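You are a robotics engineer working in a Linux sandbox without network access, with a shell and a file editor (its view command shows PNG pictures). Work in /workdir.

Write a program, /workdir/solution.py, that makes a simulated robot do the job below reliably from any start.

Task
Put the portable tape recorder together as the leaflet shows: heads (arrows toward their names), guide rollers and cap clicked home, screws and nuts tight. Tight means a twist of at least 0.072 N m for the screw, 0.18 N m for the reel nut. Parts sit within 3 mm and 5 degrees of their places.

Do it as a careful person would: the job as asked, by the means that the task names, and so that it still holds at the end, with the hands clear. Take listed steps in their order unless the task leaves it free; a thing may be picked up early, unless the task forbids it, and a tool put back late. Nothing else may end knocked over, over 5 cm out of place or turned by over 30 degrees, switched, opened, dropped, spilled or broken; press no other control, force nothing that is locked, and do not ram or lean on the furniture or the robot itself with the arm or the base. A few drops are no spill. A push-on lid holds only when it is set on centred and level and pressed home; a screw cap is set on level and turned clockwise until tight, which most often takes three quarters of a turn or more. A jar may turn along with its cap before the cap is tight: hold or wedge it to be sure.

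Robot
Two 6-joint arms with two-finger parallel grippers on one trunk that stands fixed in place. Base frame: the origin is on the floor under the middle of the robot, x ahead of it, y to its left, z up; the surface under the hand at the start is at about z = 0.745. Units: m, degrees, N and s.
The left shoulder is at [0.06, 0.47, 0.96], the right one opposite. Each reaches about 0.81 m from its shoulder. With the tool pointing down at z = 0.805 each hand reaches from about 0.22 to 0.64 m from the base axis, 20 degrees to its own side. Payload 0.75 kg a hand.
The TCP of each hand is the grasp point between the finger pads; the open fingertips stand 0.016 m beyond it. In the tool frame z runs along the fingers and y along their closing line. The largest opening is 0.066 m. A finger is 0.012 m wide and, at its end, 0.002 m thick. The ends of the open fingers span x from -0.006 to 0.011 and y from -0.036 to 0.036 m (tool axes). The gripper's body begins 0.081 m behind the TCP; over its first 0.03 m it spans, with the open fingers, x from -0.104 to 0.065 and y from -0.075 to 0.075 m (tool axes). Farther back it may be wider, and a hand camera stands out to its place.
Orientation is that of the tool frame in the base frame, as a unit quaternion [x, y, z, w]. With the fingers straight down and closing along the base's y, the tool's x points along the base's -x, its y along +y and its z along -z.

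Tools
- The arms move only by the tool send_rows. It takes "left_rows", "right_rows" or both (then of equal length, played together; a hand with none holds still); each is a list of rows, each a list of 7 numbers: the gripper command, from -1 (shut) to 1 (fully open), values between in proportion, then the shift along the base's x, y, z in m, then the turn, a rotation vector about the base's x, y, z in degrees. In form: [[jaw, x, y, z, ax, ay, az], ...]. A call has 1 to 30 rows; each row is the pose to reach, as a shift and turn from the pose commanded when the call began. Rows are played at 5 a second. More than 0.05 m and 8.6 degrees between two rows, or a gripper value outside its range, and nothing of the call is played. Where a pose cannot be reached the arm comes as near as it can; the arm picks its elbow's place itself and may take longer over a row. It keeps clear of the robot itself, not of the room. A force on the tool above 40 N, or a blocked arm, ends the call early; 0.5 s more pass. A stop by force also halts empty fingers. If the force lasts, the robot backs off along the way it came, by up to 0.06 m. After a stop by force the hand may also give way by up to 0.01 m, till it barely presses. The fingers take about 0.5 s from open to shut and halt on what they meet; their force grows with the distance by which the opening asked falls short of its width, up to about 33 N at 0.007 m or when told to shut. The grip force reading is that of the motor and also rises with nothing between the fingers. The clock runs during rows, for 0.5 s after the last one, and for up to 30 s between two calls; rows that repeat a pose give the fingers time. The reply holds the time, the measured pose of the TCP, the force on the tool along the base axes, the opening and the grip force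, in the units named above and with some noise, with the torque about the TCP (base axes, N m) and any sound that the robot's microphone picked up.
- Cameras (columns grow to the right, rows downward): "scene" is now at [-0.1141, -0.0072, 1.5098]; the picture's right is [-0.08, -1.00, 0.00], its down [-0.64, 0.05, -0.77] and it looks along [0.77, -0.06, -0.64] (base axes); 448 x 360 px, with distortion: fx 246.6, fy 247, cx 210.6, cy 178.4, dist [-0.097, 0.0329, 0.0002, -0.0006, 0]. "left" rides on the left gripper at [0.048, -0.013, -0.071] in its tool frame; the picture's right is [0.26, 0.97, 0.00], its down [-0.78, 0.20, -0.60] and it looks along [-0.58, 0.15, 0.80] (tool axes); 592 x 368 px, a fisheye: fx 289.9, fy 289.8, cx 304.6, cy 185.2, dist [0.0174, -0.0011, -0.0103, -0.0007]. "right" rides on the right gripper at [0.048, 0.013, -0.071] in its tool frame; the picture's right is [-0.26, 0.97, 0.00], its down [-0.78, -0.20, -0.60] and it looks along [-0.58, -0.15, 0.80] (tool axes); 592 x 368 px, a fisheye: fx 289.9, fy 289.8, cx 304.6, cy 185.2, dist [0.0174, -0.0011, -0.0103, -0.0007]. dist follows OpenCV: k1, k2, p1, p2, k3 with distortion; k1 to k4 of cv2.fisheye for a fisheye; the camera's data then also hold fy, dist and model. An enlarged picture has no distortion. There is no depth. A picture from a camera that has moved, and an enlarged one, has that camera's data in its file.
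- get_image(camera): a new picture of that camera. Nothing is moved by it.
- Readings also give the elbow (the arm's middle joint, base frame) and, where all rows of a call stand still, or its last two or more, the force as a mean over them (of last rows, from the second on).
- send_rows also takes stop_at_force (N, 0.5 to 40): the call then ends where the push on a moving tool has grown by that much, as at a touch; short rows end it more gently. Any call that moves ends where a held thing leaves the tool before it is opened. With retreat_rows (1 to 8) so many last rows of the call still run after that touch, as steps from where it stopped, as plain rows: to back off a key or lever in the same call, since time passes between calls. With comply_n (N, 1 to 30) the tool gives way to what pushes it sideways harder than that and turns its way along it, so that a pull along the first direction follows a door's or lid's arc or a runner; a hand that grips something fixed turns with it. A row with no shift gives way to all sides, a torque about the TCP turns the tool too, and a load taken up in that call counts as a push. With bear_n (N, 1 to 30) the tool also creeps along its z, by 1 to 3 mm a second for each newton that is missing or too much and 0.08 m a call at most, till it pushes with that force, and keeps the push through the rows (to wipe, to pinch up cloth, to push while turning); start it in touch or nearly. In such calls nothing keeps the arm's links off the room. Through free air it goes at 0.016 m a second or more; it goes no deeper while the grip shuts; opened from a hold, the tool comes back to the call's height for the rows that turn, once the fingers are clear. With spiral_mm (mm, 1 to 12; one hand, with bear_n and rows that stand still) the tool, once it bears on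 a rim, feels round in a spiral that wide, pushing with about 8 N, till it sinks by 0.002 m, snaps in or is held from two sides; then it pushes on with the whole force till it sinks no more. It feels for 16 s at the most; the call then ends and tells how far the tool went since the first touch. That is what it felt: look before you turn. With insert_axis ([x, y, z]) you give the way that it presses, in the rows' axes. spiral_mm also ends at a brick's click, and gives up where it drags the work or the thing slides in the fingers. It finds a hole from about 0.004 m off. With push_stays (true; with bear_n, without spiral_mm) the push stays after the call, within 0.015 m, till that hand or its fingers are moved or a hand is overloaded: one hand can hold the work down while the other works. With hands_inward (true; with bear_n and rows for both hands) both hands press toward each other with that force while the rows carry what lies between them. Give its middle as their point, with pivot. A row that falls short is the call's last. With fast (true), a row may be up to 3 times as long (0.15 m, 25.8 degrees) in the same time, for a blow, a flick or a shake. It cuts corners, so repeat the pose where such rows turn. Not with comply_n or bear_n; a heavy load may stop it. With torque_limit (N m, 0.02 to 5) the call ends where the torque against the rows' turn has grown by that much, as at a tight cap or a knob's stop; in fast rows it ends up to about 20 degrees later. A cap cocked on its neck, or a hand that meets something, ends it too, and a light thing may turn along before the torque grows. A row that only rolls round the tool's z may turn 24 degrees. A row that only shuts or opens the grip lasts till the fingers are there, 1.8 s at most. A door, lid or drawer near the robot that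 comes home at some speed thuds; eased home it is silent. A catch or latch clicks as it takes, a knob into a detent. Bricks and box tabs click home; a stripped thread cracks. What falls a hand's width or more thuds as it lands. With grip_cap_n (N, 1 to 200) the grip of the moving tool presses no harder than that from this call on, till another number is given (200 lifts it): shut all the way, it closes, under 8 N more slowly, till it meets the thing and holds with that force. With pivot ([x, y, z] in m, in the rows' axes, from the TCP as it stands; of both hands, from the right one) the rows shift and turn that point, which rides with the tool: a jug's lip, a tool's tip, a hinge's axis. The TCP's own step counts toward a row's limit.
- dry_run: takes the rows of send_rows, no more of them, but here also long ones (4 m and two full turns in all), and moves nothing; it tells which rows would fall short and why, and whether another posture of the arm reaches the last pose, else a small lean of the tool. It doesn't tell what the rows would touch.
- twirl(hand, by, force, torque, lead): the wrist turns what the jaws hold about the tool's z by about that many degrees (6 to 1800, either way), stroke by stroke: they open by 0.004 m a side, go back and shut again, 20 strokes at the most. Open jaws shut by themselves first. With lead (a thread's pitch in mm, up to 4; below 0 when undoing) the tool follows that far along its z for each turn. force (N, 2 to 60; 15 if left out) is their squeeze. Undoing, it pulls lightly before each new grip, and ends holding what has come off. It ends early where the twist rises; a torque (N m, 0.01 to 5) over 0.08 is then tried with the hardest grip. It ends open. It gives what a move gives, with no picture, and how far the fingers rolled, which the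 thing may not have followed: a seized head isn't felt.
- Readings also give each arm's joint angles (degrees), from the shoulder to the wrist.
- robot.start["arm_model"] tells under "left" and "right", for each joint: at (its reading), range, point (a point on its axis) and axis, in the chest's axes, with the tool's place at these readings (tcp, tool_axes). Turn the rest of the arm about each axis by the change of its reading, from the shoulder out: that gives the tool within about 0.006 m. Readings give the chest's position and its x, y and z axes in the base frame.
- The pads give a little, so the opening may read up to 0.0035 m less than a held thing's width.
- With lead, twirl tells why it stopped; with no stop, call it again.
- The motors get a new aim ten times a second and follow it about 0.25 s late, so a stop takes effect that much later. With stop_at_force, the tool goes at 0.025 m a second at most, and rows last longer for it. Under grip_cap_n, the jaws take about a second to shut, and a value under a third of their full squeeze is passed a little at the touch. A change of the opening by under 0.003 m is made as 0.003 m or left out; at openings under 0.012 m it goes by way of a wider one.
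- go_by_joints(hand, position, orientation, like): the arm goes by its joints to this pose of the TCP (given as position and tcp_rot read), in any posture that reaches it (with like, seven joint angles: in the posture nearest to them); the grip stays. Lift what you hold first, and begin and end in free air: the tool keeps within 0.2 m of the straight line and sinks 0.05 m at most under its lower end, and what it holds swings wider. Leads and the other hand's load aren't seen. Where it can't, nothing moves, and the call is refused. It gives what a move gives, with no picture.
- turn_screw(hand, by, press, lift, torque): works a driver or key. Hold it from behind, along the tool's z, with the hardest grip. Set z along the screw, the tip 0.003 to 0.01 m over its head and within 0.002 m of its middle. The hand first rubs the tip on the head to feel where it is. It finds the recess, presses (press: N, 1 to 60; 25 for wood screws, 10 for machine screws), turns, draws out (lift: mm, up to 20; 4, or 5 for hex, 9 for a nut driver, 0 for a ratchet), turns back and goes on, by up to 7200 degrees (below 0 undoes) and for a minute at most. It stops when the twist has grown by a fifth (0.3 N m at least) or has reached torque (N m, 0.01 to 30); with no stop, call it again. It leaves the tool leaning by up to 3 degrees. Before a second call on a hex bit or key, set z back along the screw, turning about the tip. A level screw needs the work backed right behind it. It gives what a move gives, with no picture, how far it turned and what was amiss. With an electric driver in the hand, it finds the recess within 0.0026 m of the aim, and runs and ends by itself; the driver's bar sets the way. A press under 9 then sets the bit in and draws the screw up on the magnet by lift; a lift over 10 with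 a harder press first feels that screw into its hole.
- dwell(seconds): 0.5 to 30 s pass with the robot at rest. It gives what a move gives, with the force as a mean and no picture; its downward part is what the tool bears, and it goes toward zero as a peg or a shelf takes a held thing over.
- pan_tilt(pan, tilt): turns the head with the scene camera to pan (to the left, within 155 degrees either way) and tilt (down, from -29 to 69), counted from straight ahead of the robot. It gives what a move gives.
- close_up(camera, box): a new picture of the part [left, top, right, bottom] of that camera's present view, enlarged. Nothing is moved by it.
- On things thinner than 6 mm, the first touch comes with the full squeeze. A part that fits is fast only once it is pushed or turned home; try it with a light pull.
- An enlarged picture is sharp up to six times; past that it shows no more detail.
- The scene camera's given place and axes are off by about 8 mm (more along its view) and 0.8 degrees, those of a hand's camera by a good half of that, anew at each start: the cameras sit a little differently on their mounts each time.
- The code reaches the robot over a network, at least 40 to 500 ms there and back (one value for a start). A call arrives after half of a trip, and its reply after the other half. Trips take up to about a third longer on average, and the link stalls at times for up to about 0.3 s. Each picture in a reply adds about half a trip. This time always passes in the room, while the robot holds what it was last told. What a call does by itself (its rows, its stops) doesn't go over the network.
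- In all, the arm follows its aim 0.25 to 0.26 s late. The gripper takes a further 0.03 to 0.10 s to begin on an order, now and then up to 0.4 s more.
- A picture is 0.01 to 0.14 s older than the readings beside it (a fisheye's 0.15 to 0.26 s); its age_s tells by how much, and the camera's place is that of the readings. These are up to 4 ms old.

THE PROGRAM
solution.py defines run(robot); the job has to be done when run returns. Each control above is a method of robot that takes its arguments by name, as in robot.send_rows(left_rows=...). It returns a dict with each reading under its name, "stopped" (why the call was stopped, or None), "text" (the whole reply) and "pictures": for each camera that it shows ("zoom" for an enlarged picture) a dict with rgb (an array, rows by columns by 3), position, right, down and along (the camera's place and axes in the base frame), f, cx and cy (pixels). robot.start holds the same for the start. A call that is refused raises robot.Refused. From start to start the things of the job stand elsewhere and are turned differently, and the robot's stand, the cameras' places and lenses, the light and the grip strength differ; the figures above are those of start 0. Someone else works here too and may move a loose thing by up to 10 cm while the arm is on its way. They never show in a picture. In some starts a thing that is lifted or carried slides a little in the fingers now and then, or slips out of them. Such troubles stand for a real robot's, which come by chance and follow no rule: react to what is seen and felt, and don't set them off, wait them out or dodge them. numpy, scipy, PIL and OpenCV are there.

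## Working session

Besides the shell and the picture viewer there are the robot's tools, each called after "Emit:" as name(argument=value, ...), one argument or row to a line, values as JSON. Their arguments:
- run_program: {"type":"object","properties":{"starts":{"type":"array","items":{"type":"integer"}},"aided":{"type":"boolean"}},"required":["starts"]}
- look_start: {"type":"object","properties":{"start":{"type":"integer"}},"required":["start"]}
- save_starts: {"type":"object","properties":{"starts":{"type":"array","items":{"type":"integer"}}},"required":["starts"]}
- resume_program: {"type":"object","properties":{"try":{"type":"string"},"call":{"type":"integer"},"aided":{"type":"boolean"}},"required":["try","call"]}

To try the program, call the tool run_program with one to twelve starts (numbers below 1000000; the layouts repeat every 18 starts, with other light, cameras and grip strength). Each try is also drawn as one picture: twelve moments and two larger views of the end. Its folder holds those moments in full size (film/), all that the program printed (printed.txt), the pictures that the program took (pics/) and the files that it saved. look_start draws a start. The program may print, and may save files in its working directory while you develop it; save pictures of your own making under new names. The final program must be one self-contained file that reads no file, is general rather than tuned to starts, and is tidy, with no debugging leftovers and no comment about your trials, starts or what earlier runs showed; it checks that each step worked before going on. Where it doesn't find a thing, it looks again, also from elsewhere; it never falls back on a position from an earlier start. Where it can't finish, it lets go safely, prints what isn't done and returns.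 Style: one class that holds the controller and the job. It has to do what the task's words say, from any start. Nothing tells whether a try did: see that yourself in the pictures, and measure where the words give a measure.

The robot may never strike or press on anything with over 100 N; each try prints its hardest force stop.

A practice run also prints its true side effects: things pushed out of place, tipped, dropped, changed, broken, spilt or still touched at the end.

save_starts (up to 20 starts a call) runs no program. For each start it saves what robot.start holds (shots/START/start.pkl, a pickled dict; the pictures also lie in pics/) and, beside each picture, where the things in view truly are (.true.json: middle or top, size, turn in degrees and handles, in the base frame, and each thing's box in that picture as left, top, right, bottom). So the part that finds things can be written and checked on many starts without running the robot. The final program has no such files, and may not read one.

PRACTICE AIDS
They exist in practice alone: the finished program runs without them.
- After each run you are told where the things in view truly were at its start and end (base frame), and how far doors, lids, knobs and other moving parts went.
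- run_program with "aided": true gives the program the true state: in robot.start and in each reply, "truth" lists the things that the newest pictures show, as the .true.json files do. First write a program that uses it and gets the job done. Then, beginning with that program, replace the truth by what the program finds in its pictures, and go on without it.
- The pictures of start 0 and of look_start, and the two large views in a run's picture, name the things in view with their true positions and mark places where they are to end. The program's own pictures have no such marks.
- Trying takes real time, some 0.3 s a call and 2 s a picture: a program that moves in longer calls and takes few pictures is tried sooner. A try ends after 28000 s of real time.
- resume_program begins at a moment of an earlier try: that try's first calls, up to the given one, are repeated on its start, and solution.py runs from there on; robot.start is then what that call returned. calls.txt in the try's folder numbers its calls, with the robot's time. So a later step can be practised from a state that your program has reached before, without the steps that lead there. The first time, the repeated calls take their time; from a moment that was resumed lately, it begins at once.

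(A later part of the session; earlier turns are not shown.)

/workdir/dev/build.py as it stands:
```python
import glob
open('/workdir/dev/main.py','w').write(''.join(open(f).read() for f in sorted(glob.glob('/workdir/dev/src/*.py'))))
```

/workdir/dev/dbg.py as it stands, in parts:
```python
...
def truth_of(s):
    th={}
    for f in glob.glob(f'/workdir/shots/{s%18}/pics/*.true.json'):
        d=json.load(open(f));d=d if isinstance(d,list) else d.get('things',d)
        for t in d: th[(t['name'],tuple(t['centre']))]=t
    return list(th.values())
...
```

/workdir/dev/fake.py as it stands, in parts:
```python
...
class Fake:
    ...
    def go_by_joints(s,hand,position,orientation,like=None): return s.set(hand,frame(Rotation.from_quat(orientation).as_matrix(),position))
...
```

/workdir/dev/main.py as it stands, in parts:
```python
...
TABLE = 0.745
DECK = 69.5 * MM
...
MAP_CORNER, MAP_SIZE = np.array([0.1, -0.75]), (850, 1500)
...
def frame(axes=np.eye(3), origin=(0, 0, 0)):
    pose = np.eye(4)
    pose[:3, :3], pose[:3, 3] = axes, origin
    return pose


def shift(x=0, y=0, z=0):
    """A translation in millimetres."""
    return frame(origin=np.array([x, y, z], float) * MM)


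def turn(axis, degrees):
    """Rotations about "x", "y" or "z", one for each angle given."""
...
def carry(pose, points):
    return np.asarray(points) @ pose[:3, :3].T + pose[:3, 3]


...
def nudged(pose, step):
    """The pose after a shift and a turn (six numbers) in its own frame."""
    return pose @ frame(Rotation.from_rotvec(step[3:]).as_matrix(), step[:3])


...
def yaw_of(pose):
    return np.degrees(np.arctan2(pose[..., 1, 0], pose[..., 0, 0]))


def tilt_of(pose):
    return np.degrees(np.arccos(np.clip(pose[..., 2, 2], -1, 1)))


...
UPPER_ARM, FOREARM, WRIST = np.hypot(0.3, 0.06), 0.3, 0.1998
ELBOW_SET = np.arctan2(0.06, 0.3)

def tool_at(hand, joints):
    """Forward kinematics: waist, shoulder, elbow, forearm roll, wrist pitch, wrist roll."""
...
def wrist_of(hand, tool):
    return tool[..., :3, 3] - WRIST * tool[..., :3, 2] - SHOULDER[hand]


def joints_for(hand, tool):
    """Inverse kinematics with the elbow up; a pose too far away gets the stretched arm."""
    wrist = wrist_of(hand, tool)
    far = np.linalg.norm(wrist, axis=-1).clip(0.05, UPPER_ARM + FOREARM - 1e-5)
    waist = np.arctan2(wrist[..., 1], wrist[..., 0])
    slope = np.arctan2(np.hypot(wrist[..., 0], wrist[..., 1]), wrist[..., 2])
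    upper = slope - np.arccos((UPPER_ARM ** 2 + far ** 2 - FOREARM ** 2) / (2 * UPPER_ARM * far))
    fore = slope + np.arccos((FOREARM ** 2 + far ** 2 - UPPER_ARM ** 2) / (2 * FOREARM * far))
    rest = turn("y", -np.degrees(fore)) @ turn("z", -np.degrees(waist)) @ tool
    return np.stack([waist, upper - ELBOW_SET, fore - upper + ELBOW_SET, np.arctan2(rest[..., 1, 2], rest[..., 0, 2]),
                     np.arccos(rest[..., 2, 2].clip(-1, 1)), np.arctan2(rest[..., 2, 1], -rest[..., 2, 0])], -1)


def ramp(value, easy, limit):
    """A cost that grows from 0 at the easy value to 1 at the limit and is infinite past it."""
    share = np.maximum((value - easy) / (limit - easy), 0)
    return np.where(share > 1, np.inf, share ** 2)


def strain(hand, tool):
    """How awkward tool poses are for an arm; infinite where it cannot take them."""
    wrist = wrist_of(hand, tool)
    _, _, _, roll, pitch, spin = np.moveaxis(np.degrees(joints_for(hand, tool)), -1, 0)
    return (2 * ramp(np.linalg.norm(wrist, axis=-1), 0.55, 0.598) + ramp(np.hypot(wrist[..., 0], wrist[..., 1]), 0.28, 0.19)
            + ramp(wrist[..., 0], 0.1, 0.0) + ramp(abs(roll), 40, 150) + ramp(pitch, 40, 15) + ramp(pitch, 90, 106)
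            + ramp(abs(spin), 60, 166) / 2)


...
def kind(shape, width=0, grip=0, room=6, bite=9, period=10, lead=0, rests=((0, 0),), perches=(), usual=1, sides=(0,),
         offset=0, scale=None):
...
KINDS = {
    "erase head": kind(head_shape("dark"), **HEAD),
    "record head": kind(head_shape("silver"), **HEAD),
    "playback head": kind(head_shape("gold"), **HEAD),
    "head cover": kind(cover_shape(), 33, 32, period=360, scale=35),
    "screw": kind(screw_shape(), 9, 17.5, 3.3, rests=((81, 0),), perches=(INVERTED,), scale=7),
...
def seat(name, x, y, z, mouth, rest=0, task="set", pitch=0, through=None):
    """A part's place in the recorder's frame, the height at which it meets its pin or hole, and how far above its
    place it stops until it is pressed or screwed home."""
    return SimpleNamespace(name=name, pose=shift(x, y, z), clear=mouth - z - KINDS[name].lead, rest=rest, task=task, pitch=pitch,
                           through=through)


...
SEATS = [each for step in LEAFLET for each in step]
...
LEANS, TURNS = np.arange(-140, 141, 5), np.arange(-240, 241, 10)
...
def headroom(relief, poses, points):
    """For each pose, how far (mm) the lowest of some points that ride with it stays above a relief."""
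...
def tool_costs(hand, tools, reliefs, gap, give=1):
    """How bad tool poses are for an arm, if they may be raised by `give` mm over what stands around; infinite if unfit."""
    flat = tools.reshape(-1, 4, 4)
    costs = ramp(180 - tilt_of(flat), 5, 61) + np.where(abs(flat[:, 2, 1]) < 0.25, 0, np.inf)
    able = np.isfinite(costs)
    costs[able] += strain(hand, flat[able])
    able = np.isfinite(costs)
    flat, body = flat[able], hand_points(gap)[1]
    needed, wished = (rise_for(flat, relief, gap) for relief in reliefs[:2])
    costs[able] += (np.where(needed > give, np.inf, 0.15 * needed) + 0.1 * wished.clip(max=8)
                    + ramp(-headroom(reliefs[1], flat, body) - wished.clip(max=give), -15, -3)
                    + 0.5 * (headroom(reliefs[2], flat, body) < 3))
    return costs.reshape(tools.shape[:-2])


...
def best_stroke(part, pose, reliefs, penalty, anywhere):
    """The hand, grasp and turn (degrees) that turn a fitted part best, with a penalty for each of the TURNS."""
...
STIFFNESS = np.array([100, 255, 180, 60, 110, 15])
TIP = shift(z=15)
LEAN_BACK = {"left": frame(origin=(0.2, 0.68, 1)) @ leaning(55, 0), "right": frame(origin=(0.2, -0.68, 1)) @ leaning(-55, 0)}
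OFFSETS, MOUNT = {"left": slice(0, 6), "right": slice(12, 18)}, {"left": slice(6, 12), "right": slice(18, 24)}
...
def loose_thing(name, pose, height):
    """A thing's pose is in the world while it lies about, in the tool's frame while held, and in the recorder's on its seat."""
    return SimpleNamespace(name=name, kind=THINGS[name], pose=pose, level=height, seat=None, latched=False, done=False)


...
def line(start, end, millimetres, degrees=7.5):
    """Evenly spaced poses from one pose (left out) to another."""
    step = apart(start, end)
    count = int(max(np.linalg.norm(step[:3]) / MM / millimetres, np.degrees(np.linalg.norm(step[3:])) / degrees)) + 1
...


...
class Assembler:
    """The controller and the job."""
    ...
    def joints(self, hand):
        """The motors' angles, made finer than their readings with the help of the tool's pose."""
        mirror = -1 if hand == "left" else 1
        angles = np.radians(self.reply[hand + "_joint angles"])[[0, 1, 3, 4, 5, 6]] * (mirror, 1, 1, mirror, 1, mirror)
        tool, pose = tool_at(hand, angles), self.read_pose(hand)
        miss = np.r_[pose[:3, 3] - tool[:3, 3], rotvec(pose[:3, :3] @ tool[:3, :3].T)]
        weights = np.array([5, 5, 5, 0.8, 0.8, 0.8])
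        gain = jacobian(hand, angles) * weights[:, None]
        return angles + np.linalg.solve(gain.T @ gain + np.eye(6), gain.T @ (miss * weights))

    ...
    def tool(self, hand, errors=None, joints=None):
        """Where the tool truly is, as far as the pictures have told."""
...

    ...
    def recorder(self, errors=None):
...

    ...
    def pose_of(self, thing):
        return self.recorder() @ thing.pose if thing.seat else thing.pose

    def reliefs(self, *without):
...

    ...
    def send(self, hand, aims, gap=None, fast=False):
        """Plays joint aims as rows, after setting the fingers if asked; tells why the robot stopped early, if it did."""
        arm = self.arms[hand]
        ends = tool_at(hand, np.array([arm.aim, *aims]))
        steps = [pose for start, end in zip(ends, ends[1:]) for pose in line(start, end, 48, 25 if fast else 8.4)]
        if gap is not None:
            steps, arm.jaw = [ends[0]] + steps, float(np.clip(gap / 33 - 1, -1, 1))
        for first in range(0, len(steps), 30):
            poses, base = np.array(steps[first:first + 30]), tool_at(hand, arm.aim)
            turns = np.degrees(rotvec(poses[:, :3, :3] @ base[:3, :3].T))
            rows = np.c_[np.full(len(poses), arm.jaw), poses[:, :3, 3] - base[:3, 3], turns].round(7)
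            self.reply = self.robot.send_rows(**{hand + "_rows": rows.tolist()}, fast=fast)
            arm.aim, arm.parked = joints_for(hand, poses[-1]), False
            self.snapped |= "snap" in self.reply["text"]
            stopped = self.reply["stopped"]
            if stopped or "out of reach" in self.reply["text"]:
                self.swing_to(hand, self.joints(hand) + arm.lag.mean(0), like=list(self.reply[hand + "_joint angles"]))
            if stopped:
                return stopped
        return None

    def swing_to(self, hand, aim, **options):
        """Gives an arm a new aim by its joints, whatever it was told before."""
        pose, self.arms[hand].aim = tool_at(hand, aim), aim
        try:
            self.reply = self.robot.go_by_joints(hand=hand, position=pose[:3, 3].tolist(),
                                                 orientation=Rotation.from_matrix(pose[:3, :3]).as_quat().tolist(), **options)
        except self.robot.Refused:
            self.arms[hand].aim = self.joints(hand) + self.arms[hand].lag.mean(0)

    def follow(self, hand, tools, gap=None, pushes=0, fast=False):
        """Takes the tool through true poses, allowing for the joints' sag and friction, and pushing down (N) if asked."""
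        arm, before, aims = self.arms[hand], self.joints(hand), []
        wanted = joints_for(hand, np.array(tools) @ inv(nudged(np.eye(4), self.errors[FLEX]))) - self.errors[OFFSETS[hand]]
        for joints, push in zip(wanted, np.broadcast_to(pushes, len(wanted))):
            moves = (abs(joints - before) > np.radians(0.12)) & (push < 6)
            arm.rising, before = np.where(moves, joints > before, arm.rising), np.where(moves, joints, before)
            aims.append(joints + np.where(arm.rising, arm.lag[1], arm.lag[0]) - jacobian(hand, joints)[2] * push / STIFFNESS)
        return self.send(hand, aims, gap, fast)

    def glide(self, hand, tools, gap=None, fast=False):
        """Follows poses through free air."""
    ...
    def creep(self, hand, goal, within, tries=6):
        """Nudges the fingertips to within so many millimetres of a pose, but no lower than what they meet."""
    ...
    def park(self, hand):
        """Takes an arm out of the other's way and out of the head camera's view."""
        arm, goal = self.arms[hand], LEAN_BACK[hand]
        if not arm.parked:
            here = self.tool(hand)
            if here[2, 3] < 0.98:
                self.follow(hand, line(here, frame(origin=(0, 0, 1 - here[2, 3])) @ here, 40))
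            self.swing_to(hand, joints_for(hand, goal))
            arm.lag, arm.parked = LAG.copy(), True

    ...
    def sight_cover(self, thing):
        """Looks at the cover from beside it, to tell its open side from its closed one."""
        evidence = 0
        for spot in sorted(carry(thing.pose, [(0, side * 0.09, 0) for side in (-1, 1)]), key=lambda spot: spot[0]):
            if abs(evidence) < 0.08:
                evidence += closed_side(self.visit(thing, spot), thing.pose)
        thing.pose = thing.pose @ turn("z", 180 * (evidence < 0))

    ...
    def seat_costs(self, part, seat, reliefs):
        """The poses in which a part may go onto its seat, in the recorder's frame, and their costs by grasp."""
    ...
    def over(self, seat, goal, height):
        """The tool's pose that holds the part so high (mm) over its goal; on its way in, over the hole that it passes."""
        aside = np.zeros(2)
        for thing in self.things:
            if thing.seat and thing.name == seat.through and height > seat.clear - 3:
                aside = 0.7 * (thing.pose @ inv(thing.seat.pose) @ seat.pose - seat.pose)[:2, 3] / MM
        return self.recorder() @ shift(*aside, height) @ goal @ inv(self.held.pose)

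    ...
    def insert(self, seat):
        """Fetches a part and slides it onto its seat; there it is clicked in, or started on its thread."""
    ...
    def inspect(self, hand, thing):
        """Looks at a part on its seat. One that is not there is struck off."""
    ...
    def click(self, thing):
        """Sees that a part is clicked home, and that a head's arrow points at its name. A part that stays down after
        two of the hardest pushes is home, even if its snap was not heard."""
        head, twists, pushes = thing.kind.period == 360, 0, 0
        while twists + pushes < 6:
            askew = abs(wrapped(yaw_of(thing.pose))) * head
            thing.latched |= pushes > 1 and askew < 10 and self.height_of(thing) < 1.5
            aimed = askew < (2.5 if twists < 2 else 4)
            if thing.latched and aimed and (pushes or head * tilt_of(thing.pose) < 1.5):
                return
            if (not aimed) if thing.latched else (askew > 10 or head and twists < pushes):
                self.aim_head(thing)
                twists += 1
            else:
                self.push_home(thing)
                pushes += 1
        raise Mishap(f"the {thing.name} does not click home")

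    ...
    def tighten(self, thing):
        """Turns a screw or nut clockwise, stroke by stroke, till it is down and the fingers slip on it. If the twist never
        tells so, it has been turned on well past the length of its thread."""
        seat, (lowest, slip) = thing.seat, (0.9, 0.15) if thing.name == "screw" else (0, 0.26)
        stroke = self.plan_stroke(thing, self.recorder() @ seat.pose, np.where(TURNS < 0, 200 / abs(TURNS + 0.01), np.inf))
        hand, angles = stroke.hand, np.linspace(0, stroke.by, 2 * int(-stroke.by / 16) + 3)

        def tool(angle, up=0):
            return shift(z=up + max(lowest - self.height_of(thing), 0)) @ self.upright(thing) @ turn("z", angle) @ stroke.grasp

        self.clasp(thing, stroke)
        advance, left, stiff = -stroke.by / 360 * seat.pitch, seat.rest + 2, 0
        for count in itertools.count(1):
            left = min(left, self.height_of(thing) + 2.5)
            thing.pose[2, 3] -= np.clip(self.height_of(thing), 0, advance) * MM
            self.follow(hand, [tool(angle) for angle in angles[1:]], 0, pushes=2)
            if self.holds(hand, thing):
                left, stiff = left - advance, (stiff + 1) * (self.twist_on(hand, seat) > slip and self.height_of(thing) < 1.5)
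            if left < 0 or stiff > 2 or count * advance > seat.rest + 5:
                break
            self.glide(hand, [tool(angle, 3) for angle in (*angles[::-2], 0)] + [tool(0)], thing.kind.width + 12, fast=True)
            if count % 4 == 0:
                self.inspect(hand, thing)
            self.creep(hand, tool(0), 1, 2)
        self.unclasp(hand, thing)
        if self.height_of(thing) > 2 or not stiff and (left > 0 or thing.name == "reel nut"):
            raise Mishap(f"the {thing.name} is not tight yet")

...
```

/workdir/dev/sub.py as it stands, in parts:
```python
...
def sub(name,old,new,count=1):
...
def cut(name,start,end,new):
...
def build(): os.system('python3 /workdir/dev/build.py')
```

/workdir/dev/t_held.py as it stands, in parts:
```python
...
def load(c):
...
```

```bash
cd /workdir/dev; python3 - <<'E'
from sub import *
sub('a_geom','''def joints_for(hand, tool):
    """Inverse kinematics with the elbow up; a pose too far away gets the stretched arm."""
    wrist = wrist_of(hand, tool)
    far = np.linalg.norm(wrist, axis=-1).clip(0.05, UPPER_ARM + FOREARM - 1e-5)''','''def joints_for(hand, tool, reach=UPPER_ARM + FOREARM - 1e-5):
    """Inverse kinematics with the elbow up and the wrist no farther from the shoulder than `reach`."""
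    wrist = wrist_of(hand, tool)
    far = np.linalg.norm(wrist, axis=-1).clip(0.05, reach)''')
sub('a_geom','''ELBOW_SET = np.arctan2(0.06, 0.3)''','''ELBOW_SET, SAFE_REACH = np.arctan2(0.06, 0.3), 0.601''')
sub('a_geom','''    _, _, _, roll, pitch, spin = np.moveaxis''','''    _, shoulder, _, roll, pitch, spin = np.moveaxis''')
sub('a_geom','''            + ramp(abs(spin), 60, 166) / 2)''','''            + ramp(abs(spin), 60, 166) / 2 + ramp(shoulder, 65, 69))''')
sub('e_robot','''        wanted = joints_for(hand, np.array(tools) @ inv(nudged(np.eye(4), self.errors[FLEX]))) - self.errors[OFFSETS[hand]]
''','''        unflexed = np.array(tools) @ inv(nudged(np.eye(4), self.errors[FLEX]))
        wanted = joints_for(hand, unflexed, SAFE_REACH) - self.errors[OFFSETS[hand]]
''')
sub('e_robot','''                self.swing_to(hand, self.joints(hand) + arm.lag.mean(0), like=list(self.reply[hand + "_joint angles"]))
''','''                arm.aim = self.joints(hand) + arm.lag.mean(0)
                self.swing_to(hand, arm.aim)
''')
cut('e_robot','    def swing_to(','    def follow(','''    def swing_to(self, hand, aim):
        """Gives an arm a new aim by its joints, whatever it was told before, if the robot finds a way there."""
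        pose = tool_at(hand, aim)
        with suppress(self.robot.Refused):
            self.reply = self.robot.go_by_joints(
                hand=hand, position=pose[:3, 3].tolist(), orientation=Rotation.from_matrix(pose[:3, :3]).as_quat().tolist(),
                like=np.insert(np.degrees(aim) * READ_SIGNS[hand], 2, 0).tolist())
            self.arms[hand].aim = aim

''')
sub('e_robot','''        mirror = -1 if hand == "left" else 1
        angles = np.radians(self.reply[hand + "_joint angles"])[[0, 1, 3, 4, 5, 6]] * (mirror, 1, 1, mirror, 1, mirror)
''','''        angles = np.radians(np.delete(self.reply[hand + "_joint angles"], 2)) * READ_SIGNS[hand]
''')
sub('e_robot','''TIP = shift(z=15)
''','''READ_SIGNS = {"left": (-1, 1, 1, -1, 1, -1), "right": (1, 1, 1, 1, 1, 1)}
TIP = shift(z=15)
''')
sub('e_robot','''        arm, goal = self.arms[hand], LEAN_BACK[hand]
''','''        arm, goal = self.arms[hand], joints_for(hand, LEAN_BACK[hand])
''')
sub('e_robot','''            self.swing_to(hand, joints_for(hand, goal))
''','''            self.swing_to(hand, goal)
            if abs(self.joints(hand) - goal).max() > 0.15:
                self.send(hand, np.linspace(arm.aim, goal, 21)[1:])
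                self.swing_to(hand, goal)
''')
# fitted parts stand at their nominal places
sub('e_robot','''        return self.recorder() @ thing.pose if thing.seat else thing.pose
''','''        if thing.done:
            return self.recorder() @ thing.seat.pose @ turn("z", yaw_of(thing.pose))
        return self.recorder() @ thing.pose if thing.seat else thing.pose
''')
sub('f_job','''        aside = np.zeros(2)
''','''        aside, mouth = np.zeros(2), seat.pose @ shift(z=seat.clear)
''')
sub('f_job','''inv(thing.seat.pose) @ seat.pose - seat.pose)[:2, 3] / MM''','''inv(thing.seat.pose) @ mouth - mouth)[:2, 3] / MM''')
# body clearance: hard limit on the tight relief, soft cost on the grown ones
cut('d_plan','''    costs[able] += (np.where(needed > give''','''    return costs.reshape''','''    spare = [headroom(relief, flat, body) + wished.clip(max=give) for relief in reliefs]
    costs[able] += (np.where((needed > give) | (spare[0] < 1), np.inf, 0.15 * needed) + 0.1 * wished.clip(max=8)
                    + ((15 - spare[1]).clip(0, 25) / 12) ** 2 + 0.5 * (spare[2] < 3))
''')
sub('e_robot','if abs(evidence) < 0.08:','if abs(evidence) < 0.1:')
sub('f_job','''            if thing.latched and aimed and (pushes or head * tilt_of(thing.pose) < 1.5):
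                return
            if (not aimed) if thing.latched else (askew > 10 or head and twists < pushes):
''','''            if thing.latched and aimed and (pushes or head * tilt_of(thing.pose) < 2):
                return
            if thing.latched and not aimed or head and not thing.latched and (askew > 10 or twists < pushes):
''')
sub('f_job','''            self.glide(hand, [tool(angle, 3) for angle in (*angles[::-2], 0)] + [tool(0)], thing.kind.width + 12, fast=True)
            if count % 4 == 0:
                self.inspect(hand, thing)
            self.creep(hand, tool(0), 1, 2)
''','''            self.glide(hand, [tool(angle, 5) for angle in angles[::-2]] + [tool(0, 3)] * 2, thing.kind.width + 12, fast=True)
            if count % 4 == 0:
                self.inspect(hand, thing)
            self.creep(hand, tool(0), 1, 3)
''')
build()
E
cat t_surv.py | head -40; ls /tmp/hv | tr '\n' ' '
```

```text
from dbg import *
def head_view(tag):
    d=pickle.load(open(f'/tmp/hv/{tag}.pkl','rb'));v=make_view(d,d['pose']);add_paints(v,mat_tint(v));v.table=table_mask(v);blank(v,~v.table)
    blank(v,silhouette(v,placed(lumps(RECORDER.shape),d['R']),3));v.R=d['R'];v.s=d['s'];return v
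TAGS=sorted(f[8:-4] for f in glob.glob('/tmp/hv/[ab]*.pkl'))
if __name__=='__main__':
  k,n=map(int,sys.argv[1:3])
  for tag in (sys.argv[3:] or TAGS)[k::n]:
    v=head_view(tag);T=truth_of(v.s);t0=time.process_time();found=find_things(v,[x.name for x in SEATS]+list(CLUTTER),TABLE);out=[]
    for n,f in found:
        k=THINGS[n];c=carry(f.pose,k.middle);t=min([t for t in T if t['name']==n],key=lambda t:np.linalg.norm(c[:2]-t['centre'][:2]),default=None)
        e=np.linalg.norm(c[:2]-t['centre'][:2])*1e3 if t else 0
        if e>7 and n in KINDS and (sum(x['name']==n for x in T)==sum(x.name==n for x in SEATS)) or f.merit<1.12: out.append(f'{n}:{f.merit:.2f}/{e:.0f}')
        if n=='head cover' and t and abs(wrapped(yaw_of(f.pose)-t['yaw']))>20: out.append('COVER REVERSED')
    print(tag,len(found),'%.0fs'%(time.process_time()-t0),*out,flush=True)
    pickle.dump(dict(found=[(n,f.pose,f.merit) for n,f in found]),open(f'/tmp/hv/r_{tag}.pkl','wb'))
a00.pkl a01.pkl a02.pkl a03.pkl a04.pkl a05.pkl a06.pkl a07.pkl a08.pkl a09.pkl b00.pkl b02.pkl b03.pkl b05.pkl b14.pkl b19.pkl b24.pkl b29.pkl b43.pkl b48.pkl b62.pkl b67.pkl r_a00.pkl r_a01.pkl r_a02.pkl r_a03.pkl r_a04.pkl r_a05.pkl r_a06.pkl r_a07.pkl r_a08.pkl r_a09.pkl r_b00.pkl r_b02.pkl r_b03.pkl r_b05.pkl r_b14.pkl r_b19.pkl r_b24.pkl r_b29.pkl r_b43.pkl r_b48.pkl r_b62.pkl r_b67.pkl 
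```

```bash
cd /workdir/dev; cat > t_reach.py <<'E'
from t_plan import *
def seat_table(R,verbose=True):
    s=main.Assembler.__new__(main.Assembler);s.surveyed=R;s.errors=np.zeros(36);s.floor=np.full(MAP_SIZE,TABLE,np.float32);s.things=[];out=[]
    for seat in SEATS:
        th=loose_thing(seat.name,seat.pose.copy(),TABLE);rel=s.reliefs();goals,costs=s.seat_costs(th.kind,seat,rel);t='%.1f'%costs.min()
        if seat.task=='screw':
            st=best_stroke(th.kind,R@seat.pose,rel,np.where(TURNS < 0, 200 / abs(TURNS + 0.01), np.inf),True);t+='(%d)'%st.by
        out.append(t);th.seat=seat;s.things.append(th)
    return out
def rec_of(k):
    t=[x for x in truth_of(k) if 'tape' in x['name']][0];return t
if __name__=='__main__':
  for k in range(int(sys.argv[1]),18,2):
    t=rec_of(k);R=frame(origin=(t['centre'][0],t['centre'][1],TABLE+DECK))@turn('z',t['yaw'])
    print(k,np.round(t['centre'],3),t['yaw'],*seat_table(R),flush=True)
E
python3 -c "
from dbg import *
print([x for x in truth_of(0) if 'tape' in x['name']]); import pickle; print(pickle.load(open('/tmp/hv/a00.pkl','rb'))['R'].round(3))"; (python3 t_reach.py 0 > /tmp/r0.txt &  python3 t_reach.py 1 > /tmp/r1.txt; wait); sort -n /tmp/r0.txt /tmp/r1.txt
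```

```text
[{'name': 'portable tape recorder', 'centre': [0.585, -0.114, 0.798], 'size': [0.3, 0.221, 0.106], 'yaw': -91.0, 'tilt': 0, 'foot_top_z': [0.745, 0.85], 'box': [-19, 66, 185, 269]}]
[[-0.02  1.    0.    0.59]
 [-1.   -0.02  0.   -0.11]
 [ 0.    0.    1.    0.81]
 [ 0.    0.    0.    1.  ]]
0 [ 0.58 -0.11  0.8 ] -91.0 0.3 0.2 0.2 0.1 0.2(-90) 0.0(-230) 0.0 0.0 0.0 0.3 0.0 1.8 0.1 0.7 0.1 1.5(-60) 0.2(-90)
1 [0.55 0.01 0.8 ] -87.0 0.3 0.3 0.4 0.2 0.0(-150) 0.1(-110) 0.0 0.0 0.0 0.0 0.0 0.2 0.3 0.1 0.2 0.3(-100) 0.6(-90)
2 [ 0.51 -0.05  0.8 ] -90.0 0.3 0.2 0.2 0.1 0.0(-120) 0.0(-230) 0.0 0.0 0.0 0.0 0.0 0.3 0.1 0.2 0.0 0.6(-90) 0.1(-110)
3 [ 0.54 -0.06  0.8 ] -81.0 0.3 0.2 0.2 0.1 0.1(-110) 0.0(-240) 0.0 0.0 0.0 0.0 0.0 0.5 0.1 0.3 0.1 0.9(-80) 0.2(-90)
4 [ 0.64 -0.07  0.8 ] 75.0 3.8 18.9 inf inf 0.9(-80) inf(-240) inf inf inf 0.2 inf 0.1 1.3 0.1 0.8 0.2(-100) 1.8(-50)
5 [0.52 0.05 0.8 ] -90.0 0.0 0.2 0.2 0.0 0.0(-240) 0.1(-120) 0.0 0.0 0.0 0.0 0.0 0.1 0.3 0.0 0.2 0.1(-110) 0.6(-80)
6 [ 0.59 -0.04  0.8 ] -92.0 0.8 0.6 0.4 0.6 0.2(-100) 0.1(-120) 0.0 0.0 0.0 0.1 0.0 1.7 0.4 0.7 0.3 1.8(-70) 0.5(-90)
7 [ 0.51 -0.05  0.8 ] -90.0 0.3 0.2 0.2 0.1 0.0(-120) 0.0(-230) 0.0 0.0 0.0 0.0 0.0 0.3 0.1 0.2 0.0 0.6(-90) 0.1(-110)
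8 [0.54 0.02 0.8 ] -90.0 0.2 0.2 0.3 0.1 0.0(-240) 0.1(-110) 0.0 0.0 0.0 0.0 0.0 0.1 0.3 0.1 0.2 0.2(-90) 0.6(-80)
9 [ 0.56 -0.05  0.8 ] -86.0 0.5 0.3 0.2 0.3 0.2(-100) 0.0(-130) 0.0 0.0 0.0 0.1 0.0 0.8 0.2 0.5 0.1 1.1(-70) 0.3(-90)
10 [0.67 0.1  0.8 ] -94.0 0.8 0.5 1.0 1.9 0.1(-110) 0.7(-70) 2.4 0.9 0.5 0.1 0.9 1.7 inf 0.7 inf 1.7(-60) inf(-240)
11 [ 0.51 -0.    0.8 ] -91.0 0.2 0.3 0.3 0.1 0.0(-230) 0.0(-140) 0.0 0.0 0.0 0.0 0.0 0.1 0.1 0.1 0.1 0.2(-90) 0.2(-100)
12 [ 0.58 -0.03  0.8 ] -77.0 0.5 0.4 0.7 0.5 0.1(-110) 0.1(-110) 0.0 0.0 0.0 0.0 0.0 0.6 0.6 0.3 0.4 1.0(-80) 1.0(-80)
13 [0.52 0.02 0.8 ] -93.0 0.2 0.2 0.3 0.1 0.0(-240) 0.1(-120) 0.0 0.0 0.0 0.0 0.0 0.1 0.2 0.1 0.1 0.2(-90) 0.3(-90)
14 [0.58 0.07 0.8 ] -93.0 0.2 0.2 0.4 0.2 0.0(-240) 0.2(-100) 0.3 0.1 0.1 0.0 0.1 0.2 1.4 0.2 0.8 0.3(-90) 2.1(-50)
15 [0.53 0.07 0.8 ] -91.0 0.0 0.2 0.2 0.0 0.0(-240) 0.1(-110) 0.1 0.0 0.0 0.0 0.0 0.1 0.6 0.0 0.4 0.1(-120) 0.9(-70)
16 [ 0.51 -0.07  0.8 ] -90.0 0.3 0.2 0.0 0.0 0.1(-120) 0.0(-240) 0.0 0.0 0.0 0.0 0.0 0.4 0.0 0.3 0.0 0.6(-70) 0.1(-130)
17 [ 0.53 -0.01  0.8 ] -93.0 0.2 0.3 0.3 0.2 0.0(-140) 0.0(-120) 0.0 0.0 0.0 0.0 0.0 0.3 0.1 0.2 0.1 0.4(-90) 0.2(-100)
```

```bash
cd /workdir/dev; cat > t_reach2.py <<'E'
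from t_reach import *
k=int(sys.argv[1]);t=rec_of(k);print(t)
R0=frame(origin=(t['centre'][0],t['centre'][1],TABLE+DECK))@turn('z',t['yaw'])@shift(0,5.5,0)
for dx,dy,da in eval(sys.argv[2]):
    R=shift(dx,dy)@R0@turn('z',da);print(k,(dx,dy,da),(R[:2,3]*1e3).round(),*seat_table(R),flush=True)
E
(python3 t_reach2.py 4 "[(0,0,0),(-45,0,0),(-40,20,0),(-40,20,15),(-40,20,-20),(-70,0,0),(-100,0,0),(-100,50,0),(-130,0,0),(-130,60,15)]" > /tmp/r0.txt & python3 t_reach2.py 10 "[(0,0,0),(-45,0,0),(-35,-30,0),(-35,-30,15),(-35,-30,-15),(-70,0,0),(-70,-50,0),(-100,0,0),(-100,-50,0)]" > /tmp/r1.txt; wait); cat /tmp/r0.txt /tmp/r1.txt
```

```text
{'name': 'portable tape recorder', 'centre': [0.644, -0.066, 0.798], 'size': [0.3, 0.221, 0.106], 'yaw': 75.0, 'tilt': 0, 'foot_top_z': [0.745, 0.85], 'box': [132, 185, 286, 316]}
4 (0, 0, 0) [639. -65.] 3.6 9.1 inf inf 0.9(-60) inf(-240) inf inf inf 0.2 inf 0.1 1.2 0.0 0.7 0.2(-100) 1.5(-70)
4 (-45, 0, 0) [594. -65.] 1.2 2.1 5.8 1.6 0.3(-90) inf(-40) 5.1 inf inf 0.1 2.2 0.0 0.5 0.0 0.3 0.0(-120) 0.8(-70)
4 (-40, 20, 0) [599. -45.] 1.7 2.8 18.6 2.4 0.4(-90) inf(-20) 3.1 inf inf 0.1 1.9 0.1 0.4 0.0 0.3 0.1(-110) 0.5(-90)
4 (-40, 20, 15) [599. -45.] 1.6 4.0 6.4 inf 0.9(-80) inf(-20) 1.7 4.2 2.4 0.3 0.9 0.1 0.3 0.0 0.2 0.1(-110) 0.6(-80)
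4 (-40, 20, -20) [599. -45.] 0.5 0.8 2.3 0.6 0.2(-90) inf(-40) inf inf inf 0.0 inf 0.1 0.7 0.0 0.4 0.1(-110) 0.9(-70)
4 (-70, 0, 0) [569. -65.] 0.7 1.2 2.8 0.9 0.2(-110) 1.9(-60) 2.3 inf 4.1 0.0 1.5 0.0 0.3 0.0 0.2 0.0(-240) 0.6(-80)
4 (-100, 0, 0) [539. -65.] 0.3 0.5 1.0 0.4 0.1(-110) 1.0(-70) 1.4 3.6 2.2 0.0 0.8 0.0 0.2 0.0 0.1 0.0(-230) 0.3(-100)
4 (-100, 50, 0) [539. -15.] 0.5 1.0 2.7 0.8 0.2(-100) 1.3(-70) 0.6 2.7 1.1 0.0 0.4 0.0 0.1 0.0 0.0 0.0(-140) 0.1(-110)
4 (-130, 0, 0) [509. -65.] 0.3 0.4 0.5 0.2 0.0(-130) 0.5(-90) 0.8 2.8 1.3 0.0 0.4 0.0 0.1 0.0 0.0 0.0(-240) 0.2(-100)
4 (-130, 60, 15) [509.  -5.] 0.6 1.5 1.9 1.5 0.2(-90) 0.6(-80) 0.1 1.7 0.3 0.1 0.1 0.0 0.0 0.0 0.0 0.0(-240) 0.0(-130)
{'name': 'portable tape recorder', 'centre': [0.665, 0.1, 0.798], 'size': [0.3, 0.221, 0.106], 'yaw': -94.0, 'tilt': 0, 'foot_top_z': [0.745, 0.85], 'box': [47, 80, 245, 285]}
10 (0, 0, 0) [670. 100.] 0.8 0.5 0.7 2.3 0.2(-100) 0.9(-70) 2.7 1.0 0.6 0.1 1.0 1.9 inf 0.8 inf 2.1(-50) inf(-240)
10 (-45, 0, 0) [625. 100.] 0.3 0.4 0.6 0.5 0.0(-130) 0.3(-90) 1.2 0.5 0.3 0.0 0.4 0.5 inf 0.3 1.9 0.8(-70) inf(-20)
10 (-35, -30, 0) [635.  70.] 0.7 0.4 0.6 1.1 0.1(-110) 0.6(-80) 0.7 0.3 0.3 0.1 0.3 1.1 inf 0.5 2.3 1.2(-70) inf(-20)
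10 (-35, -30, 15) [635.  70.] 0.3 0.5 1.0 0.4 0.1(-110) 1.0(-70) 0.7 0.4 0.4 0.0 0.5 0.5 inf 0.3 inf 0.9(-80) inf(-240)
10 (-35, -30, -15) [635.  70.] 0.9 0.6 0.9 inf 0.2(-100) 0.4(-80) 0.6 0.4 0.2 0.1 0.2 1.9 2.3 0.9 1.3 2.3(-60) inf(-40)
10 (-70, 0, 0) [600. 100.] 0.2 0.2 0.4 0.2 0.0(-240) 0.2(-90) 0.7 0.3 0.2 0.0 0.2 0.3 3.3 0.2 1.1 0.4(-80) 2.2(-50)
10 (-70, -50, 0) [600.  50.] 0.3 0.4 0.6 0.5 0.1(-120) 0.6(-80) 0.3 0.1 0.1 0.0 0.1 0.5 1.6 0.3 0.9 0.8(-70) 2.4(-50)
10 (-100, 0, 0) [570. 100.] 0.1 0.2 0.2 0.0 0.0(-240) 0.1(-120) 0.4 0.2 0.1 0.0 0.1 0.1 1.6 0.1 0.5 0.2(-90) 1.2(-70)
10 (-100, -50, 0) [570.  50.] 0.2 0.3 0.4 0.2 0.0(-240) 0.3(-100) 0.1 0.1 0.1 0.0 0.1 0.3 0.9 0.2 0.5 0.4(-80) 1.3(-70)
```

```bash
cd /workdir; python3 - <<'E'
import cv2,glob,numpy as np
fs=[glob.glob(f'/workdir/shots/{k}/pics/*scene.png')[0] for k in (4,10)]
print(fs)
ims=[cv2.resize(cv2.imread(f),None,fx=1.6,fy=1.6,interpolation=cv2.INTER_CUBIC) for f in fs]
cv2.imwrite('/tmp/l410.png',np.hstack(ims))
E
ls /workdir/runs | grep -E "start(4|10|22|28|40|46)$"
```

```text
['/workdir/shots/4/pics/000_scene.png', '/workdir/shots/10/pics/000_scene.png']
009_start4
```

View /tmp/l410.png

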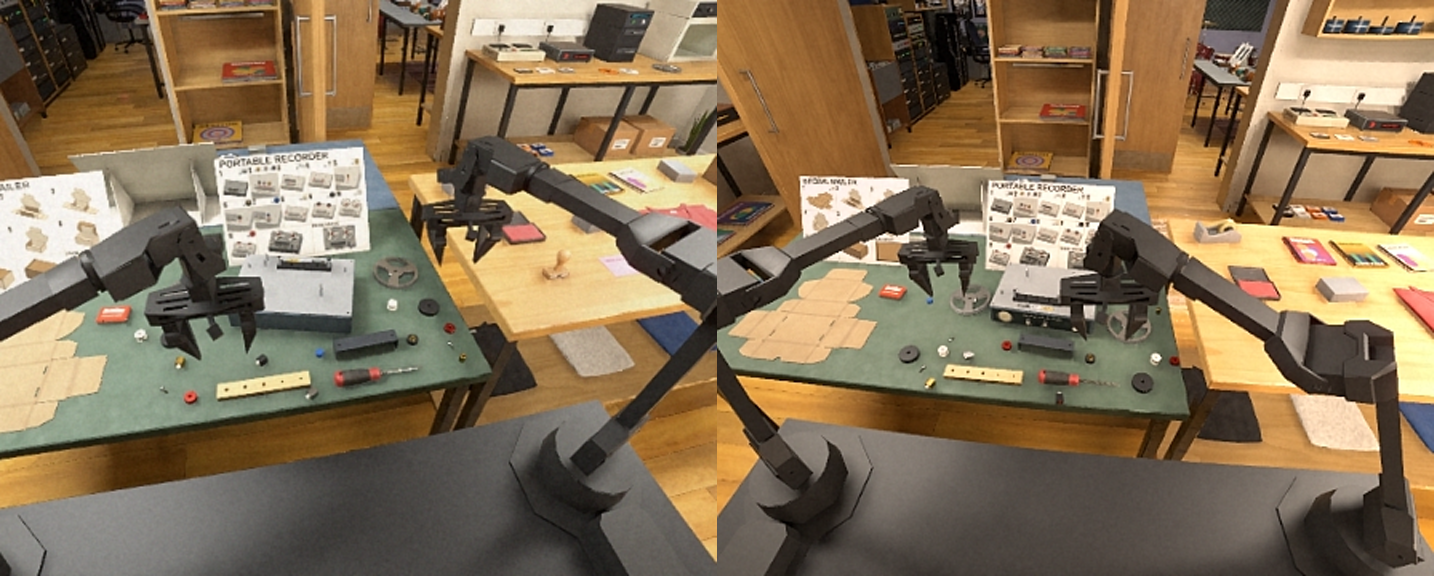

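```bash
cd /workdir/dev; cat > t_map.py <<'E'
from dbg import *
ims=[]
for k in (4,10,0,14):
    im=np.full((560,760,3),255,np.uint8);P=lambda p:np.int32(np.c_[(0.48-np.atleast_2d(p)[:,1])*800,(0.95-np.atleast_2d(p)[:,0])*800])
    for x in np.arange(.3,.95,.1): cv2.line(im,tuple(P([x,.48])[0].tolist()),tuple(P([x,-.48])[0].tolist()),(220,220,220));cv2.putText(im,'%.1f'%x,tuple(P([x,.48])[0].tolist()),0,.4,(0,0,0))
    for t in truth_of(k):
        if 'centre' not in t: continue
        c,s,a=t['centre'],t['size'],t.get('yaw',0);T=frame(origin=c)@turn('z',a)
        q=carry(T,[(i*s[0]/2,j*s[1]/2,0) for i,j in((-1,-1),(1,-1),(1,1),(-1,1))]);cv2.polylines(im,[P(q)],True,(200,0,0) if t['name'] in KINDS else (0,0,255));cv2.putText(im,t['name'][:8],tuple((P(c)[0]+(5,0)).tolist()),0,.38,(0,100,0))
    cv2.putText(im,str(k),(700,30),0,1,(0,0,0));ims.append(im)
    if k in(4,10): print(k,[(t['name'],t.get('centre')) for t in truth_of(k) if t['name'] not in KINDS])
cv2.imwrite('/tmp/map.png',np.vstack([np.hstack(ims[:2]),np.hstack(ims[2:])]))
E
python3 t_map.py
```

```text
4 [('portable tape recorder', [0.644, -0.066, 0.798])]
10 [('portable tape recorder', [0.665, 0.1, 0.798])]
```

View /tmp/map.png

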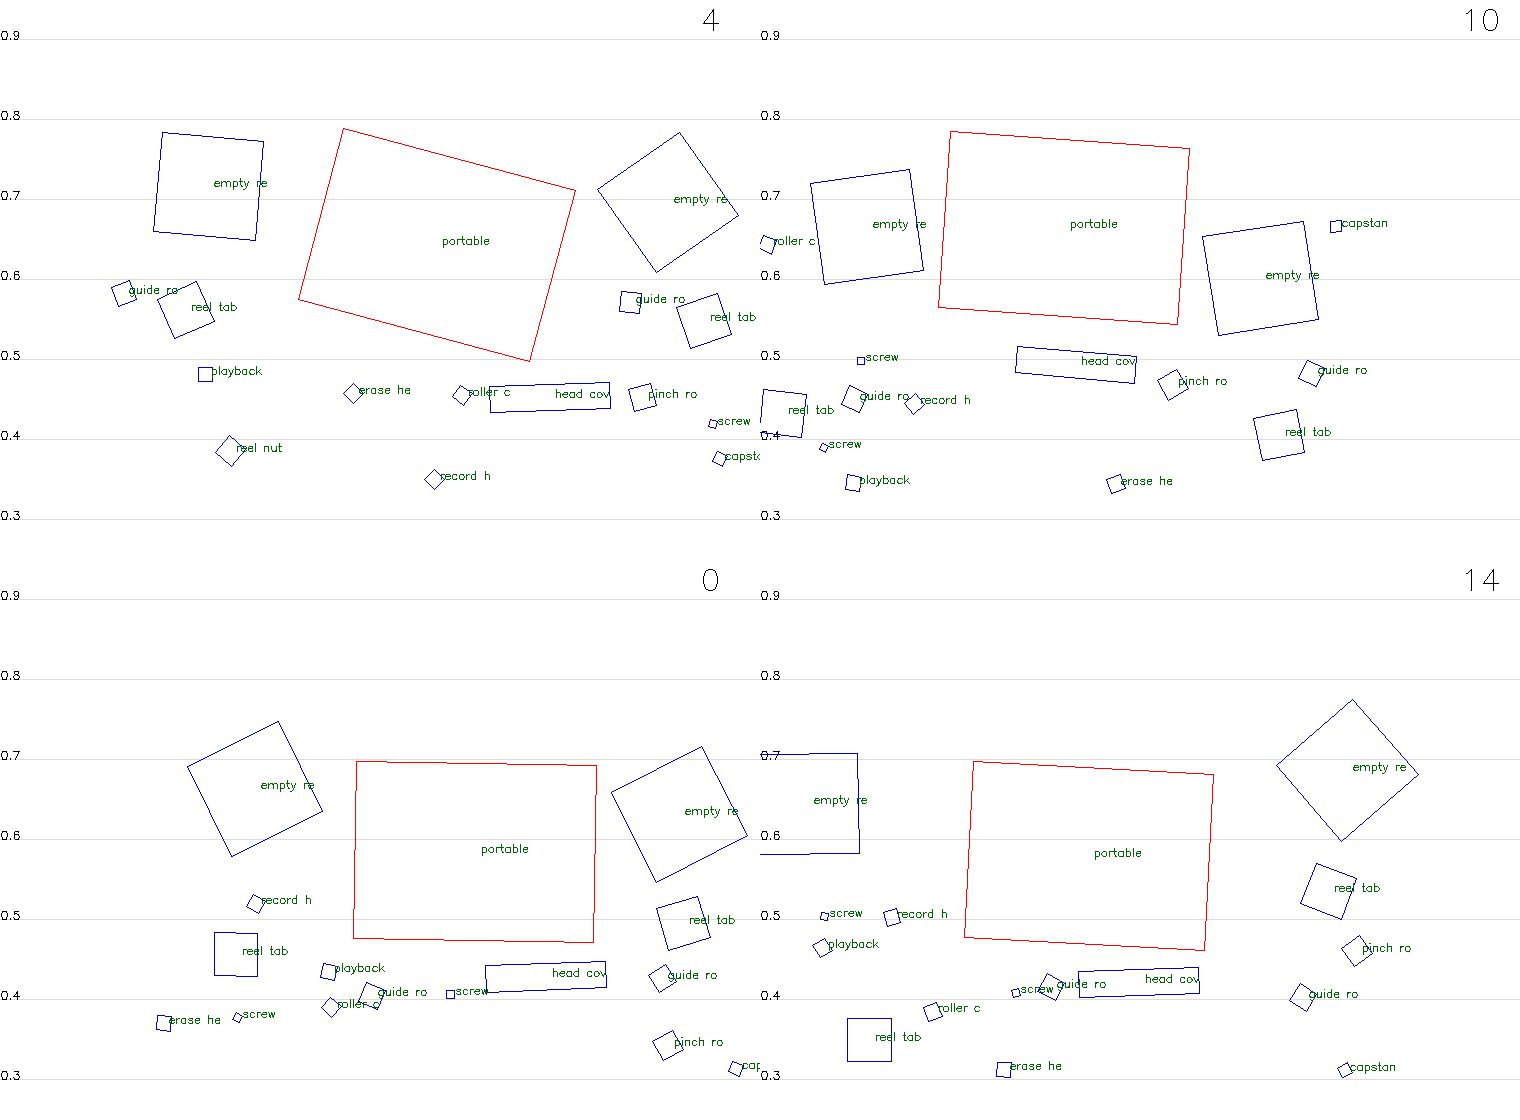

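```bash
cd /workdir/dev; (python3 t_reach2.py 4 "[(-70,0,15),(-100,0,15),(-100,25,15),(-100,65,15),(-100,110,15),(-120,0,15),(-120,25,15),(-100,25,25),(-120,25,25)]" > /tmp/r0.txt & python3 t_reach2.py 10 "[(-70,-30,4),(-100,-30,4),(-100,-60,4),(-100,-100,4),(-85,-100,4),(-120,-30,4)]" > /tmp/r1.txt; wait); cat /tmp/r0.txt /tmp/r1.txt | grep -v name
```

```text
4 (-70, 0, 15) [569. -65.] 0.7 1.4 2.7 inf 0.4(-80) 2.2(-60) 1.3 3.3 1.9 0.1 0.6 0.0 0.2 0.0 0.2 0.0(-130) 0.3(-90)
4 (-100, 0, 15) [539. -65.] 0.6 1.0 1.5 1.6 0.2(-100) 1.4(-80) 0.7 2.3 1.1 0.0 0.3 0.0 0.1 0.0 0.1 0.0(-240) 0.2(-90)
4 (-100, 25, 15) [539. -40.] 0.6 1.3 2.5 2.2 0.3(-100) 1.3(-60) 0.5 2.1 0.8 0.1 0.2 0.0 0.1 0.0 0.0 0.0(-240) 0.1(-110)
4 (-100, 65, 15) [539.   0.] 1.0 2.9 3.1 inf 0.5(-90) 0.9(-70) 0.3 2.2 0.4 0.1 0.1 0.0 0.0 0.0 0.0 0.1(-120) 0.0(-120)
4 (-100, 110, 15) [539.  45.] 3.5 2.3 1.2 inf 0.9(-60) 0.3(-90) 0.1 1.6 0.2 0.2 0.1 0.1 0.0 0.0 0.0 0.1(-110) 0.0(-240)
4 (-120, 0, 15) [519. -65.] 0.6 0.8 1.2 0.9 0.1(-100) 0.9(-80) 0.5 2.1 0.8 0.0 0.2 0.0 0.1 0.0 0.0 0.0(-240) 0.1(-100)
4 (-120, 25, 15) [519. -40.] 0.6 1.0 1.8 1.3 0.2(-110) 1.0(-80) 0.3 2.2 0.5 0.0 0.1 0.0 0.1 0.0 0.0 0.0(-240) 0.1(-110)
4 (-100, 25, 25) [539. -40.] 0.7 0.8 1.7 inf 0.4(-80) 1.1(-80) 0.3 2.1 0.5 0.1 0.1 0.0 0.1 0.0 0.0 0.0(-140) 0.1(-110)
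4 (-120, 25, 25) [519. -40.] 0.7 0.6 1.3 inf 0.3(-90) 0.8(-80) 0.2 1.8 0.3 0.1 0.1 0.0 0.1 0.0 0.0 0.0(-240) 0.1(-110)
10 (-70, -30, 4) [600.  70.] 0.2 0.3 0.5 0.3 0.0(-130) 0.3(-80) 0.3 0.2 0.2 0.0 0.2 0.3 2.8 0.2 1.3 0.6(-80) inf(-40)
10 (-100, -30, 4) [570.  70.] 0.2 0.2 0.3 0.1 0.0(-230) 0.2(-90) 0.2 0.1 0.1 0.0 0.1 0.2 1.4 0.1 0.8 0.3(-100) 2.2(-60)
10 (-100, -60, 4) [570.  40.] 0.2 0.3 0.4 0.2 0.0(-140) 0.3(-90) 0.1 0.1 0.1 0.0 0.0 0.3 0.9 0.2 0.5 0.4(-80) 1.4(-60)
10 (-100, -100, 4) [570.  -0.] 0.3 0.5 0.5 0.4 0.1(-120) 0.1(-110) 0.0 0.0 0.0 0.0 0.0 0.5 0.5 0.3 0.3 0.6(-70) 0.6(-70)
10 (-85, -100, 4) [585.  -0.] 0.4 0.5 0.7 0.6 0.1(-120) 0.2(-100) 0.1 0.0 0.0 0.0 0.0 0.6 0.6 0.4 0.4 0.9(-70) 0.9(-70)
10 (-120, -30, 4) [550.  70.] 0.1 0.2 0.2 0.0 0.0(-230) 0.1(-110) 0.1 0.1 0.1 0.0 0.1 0.1 1.0 0.0 0.5 0.2(-100) 1.4(-60)
```

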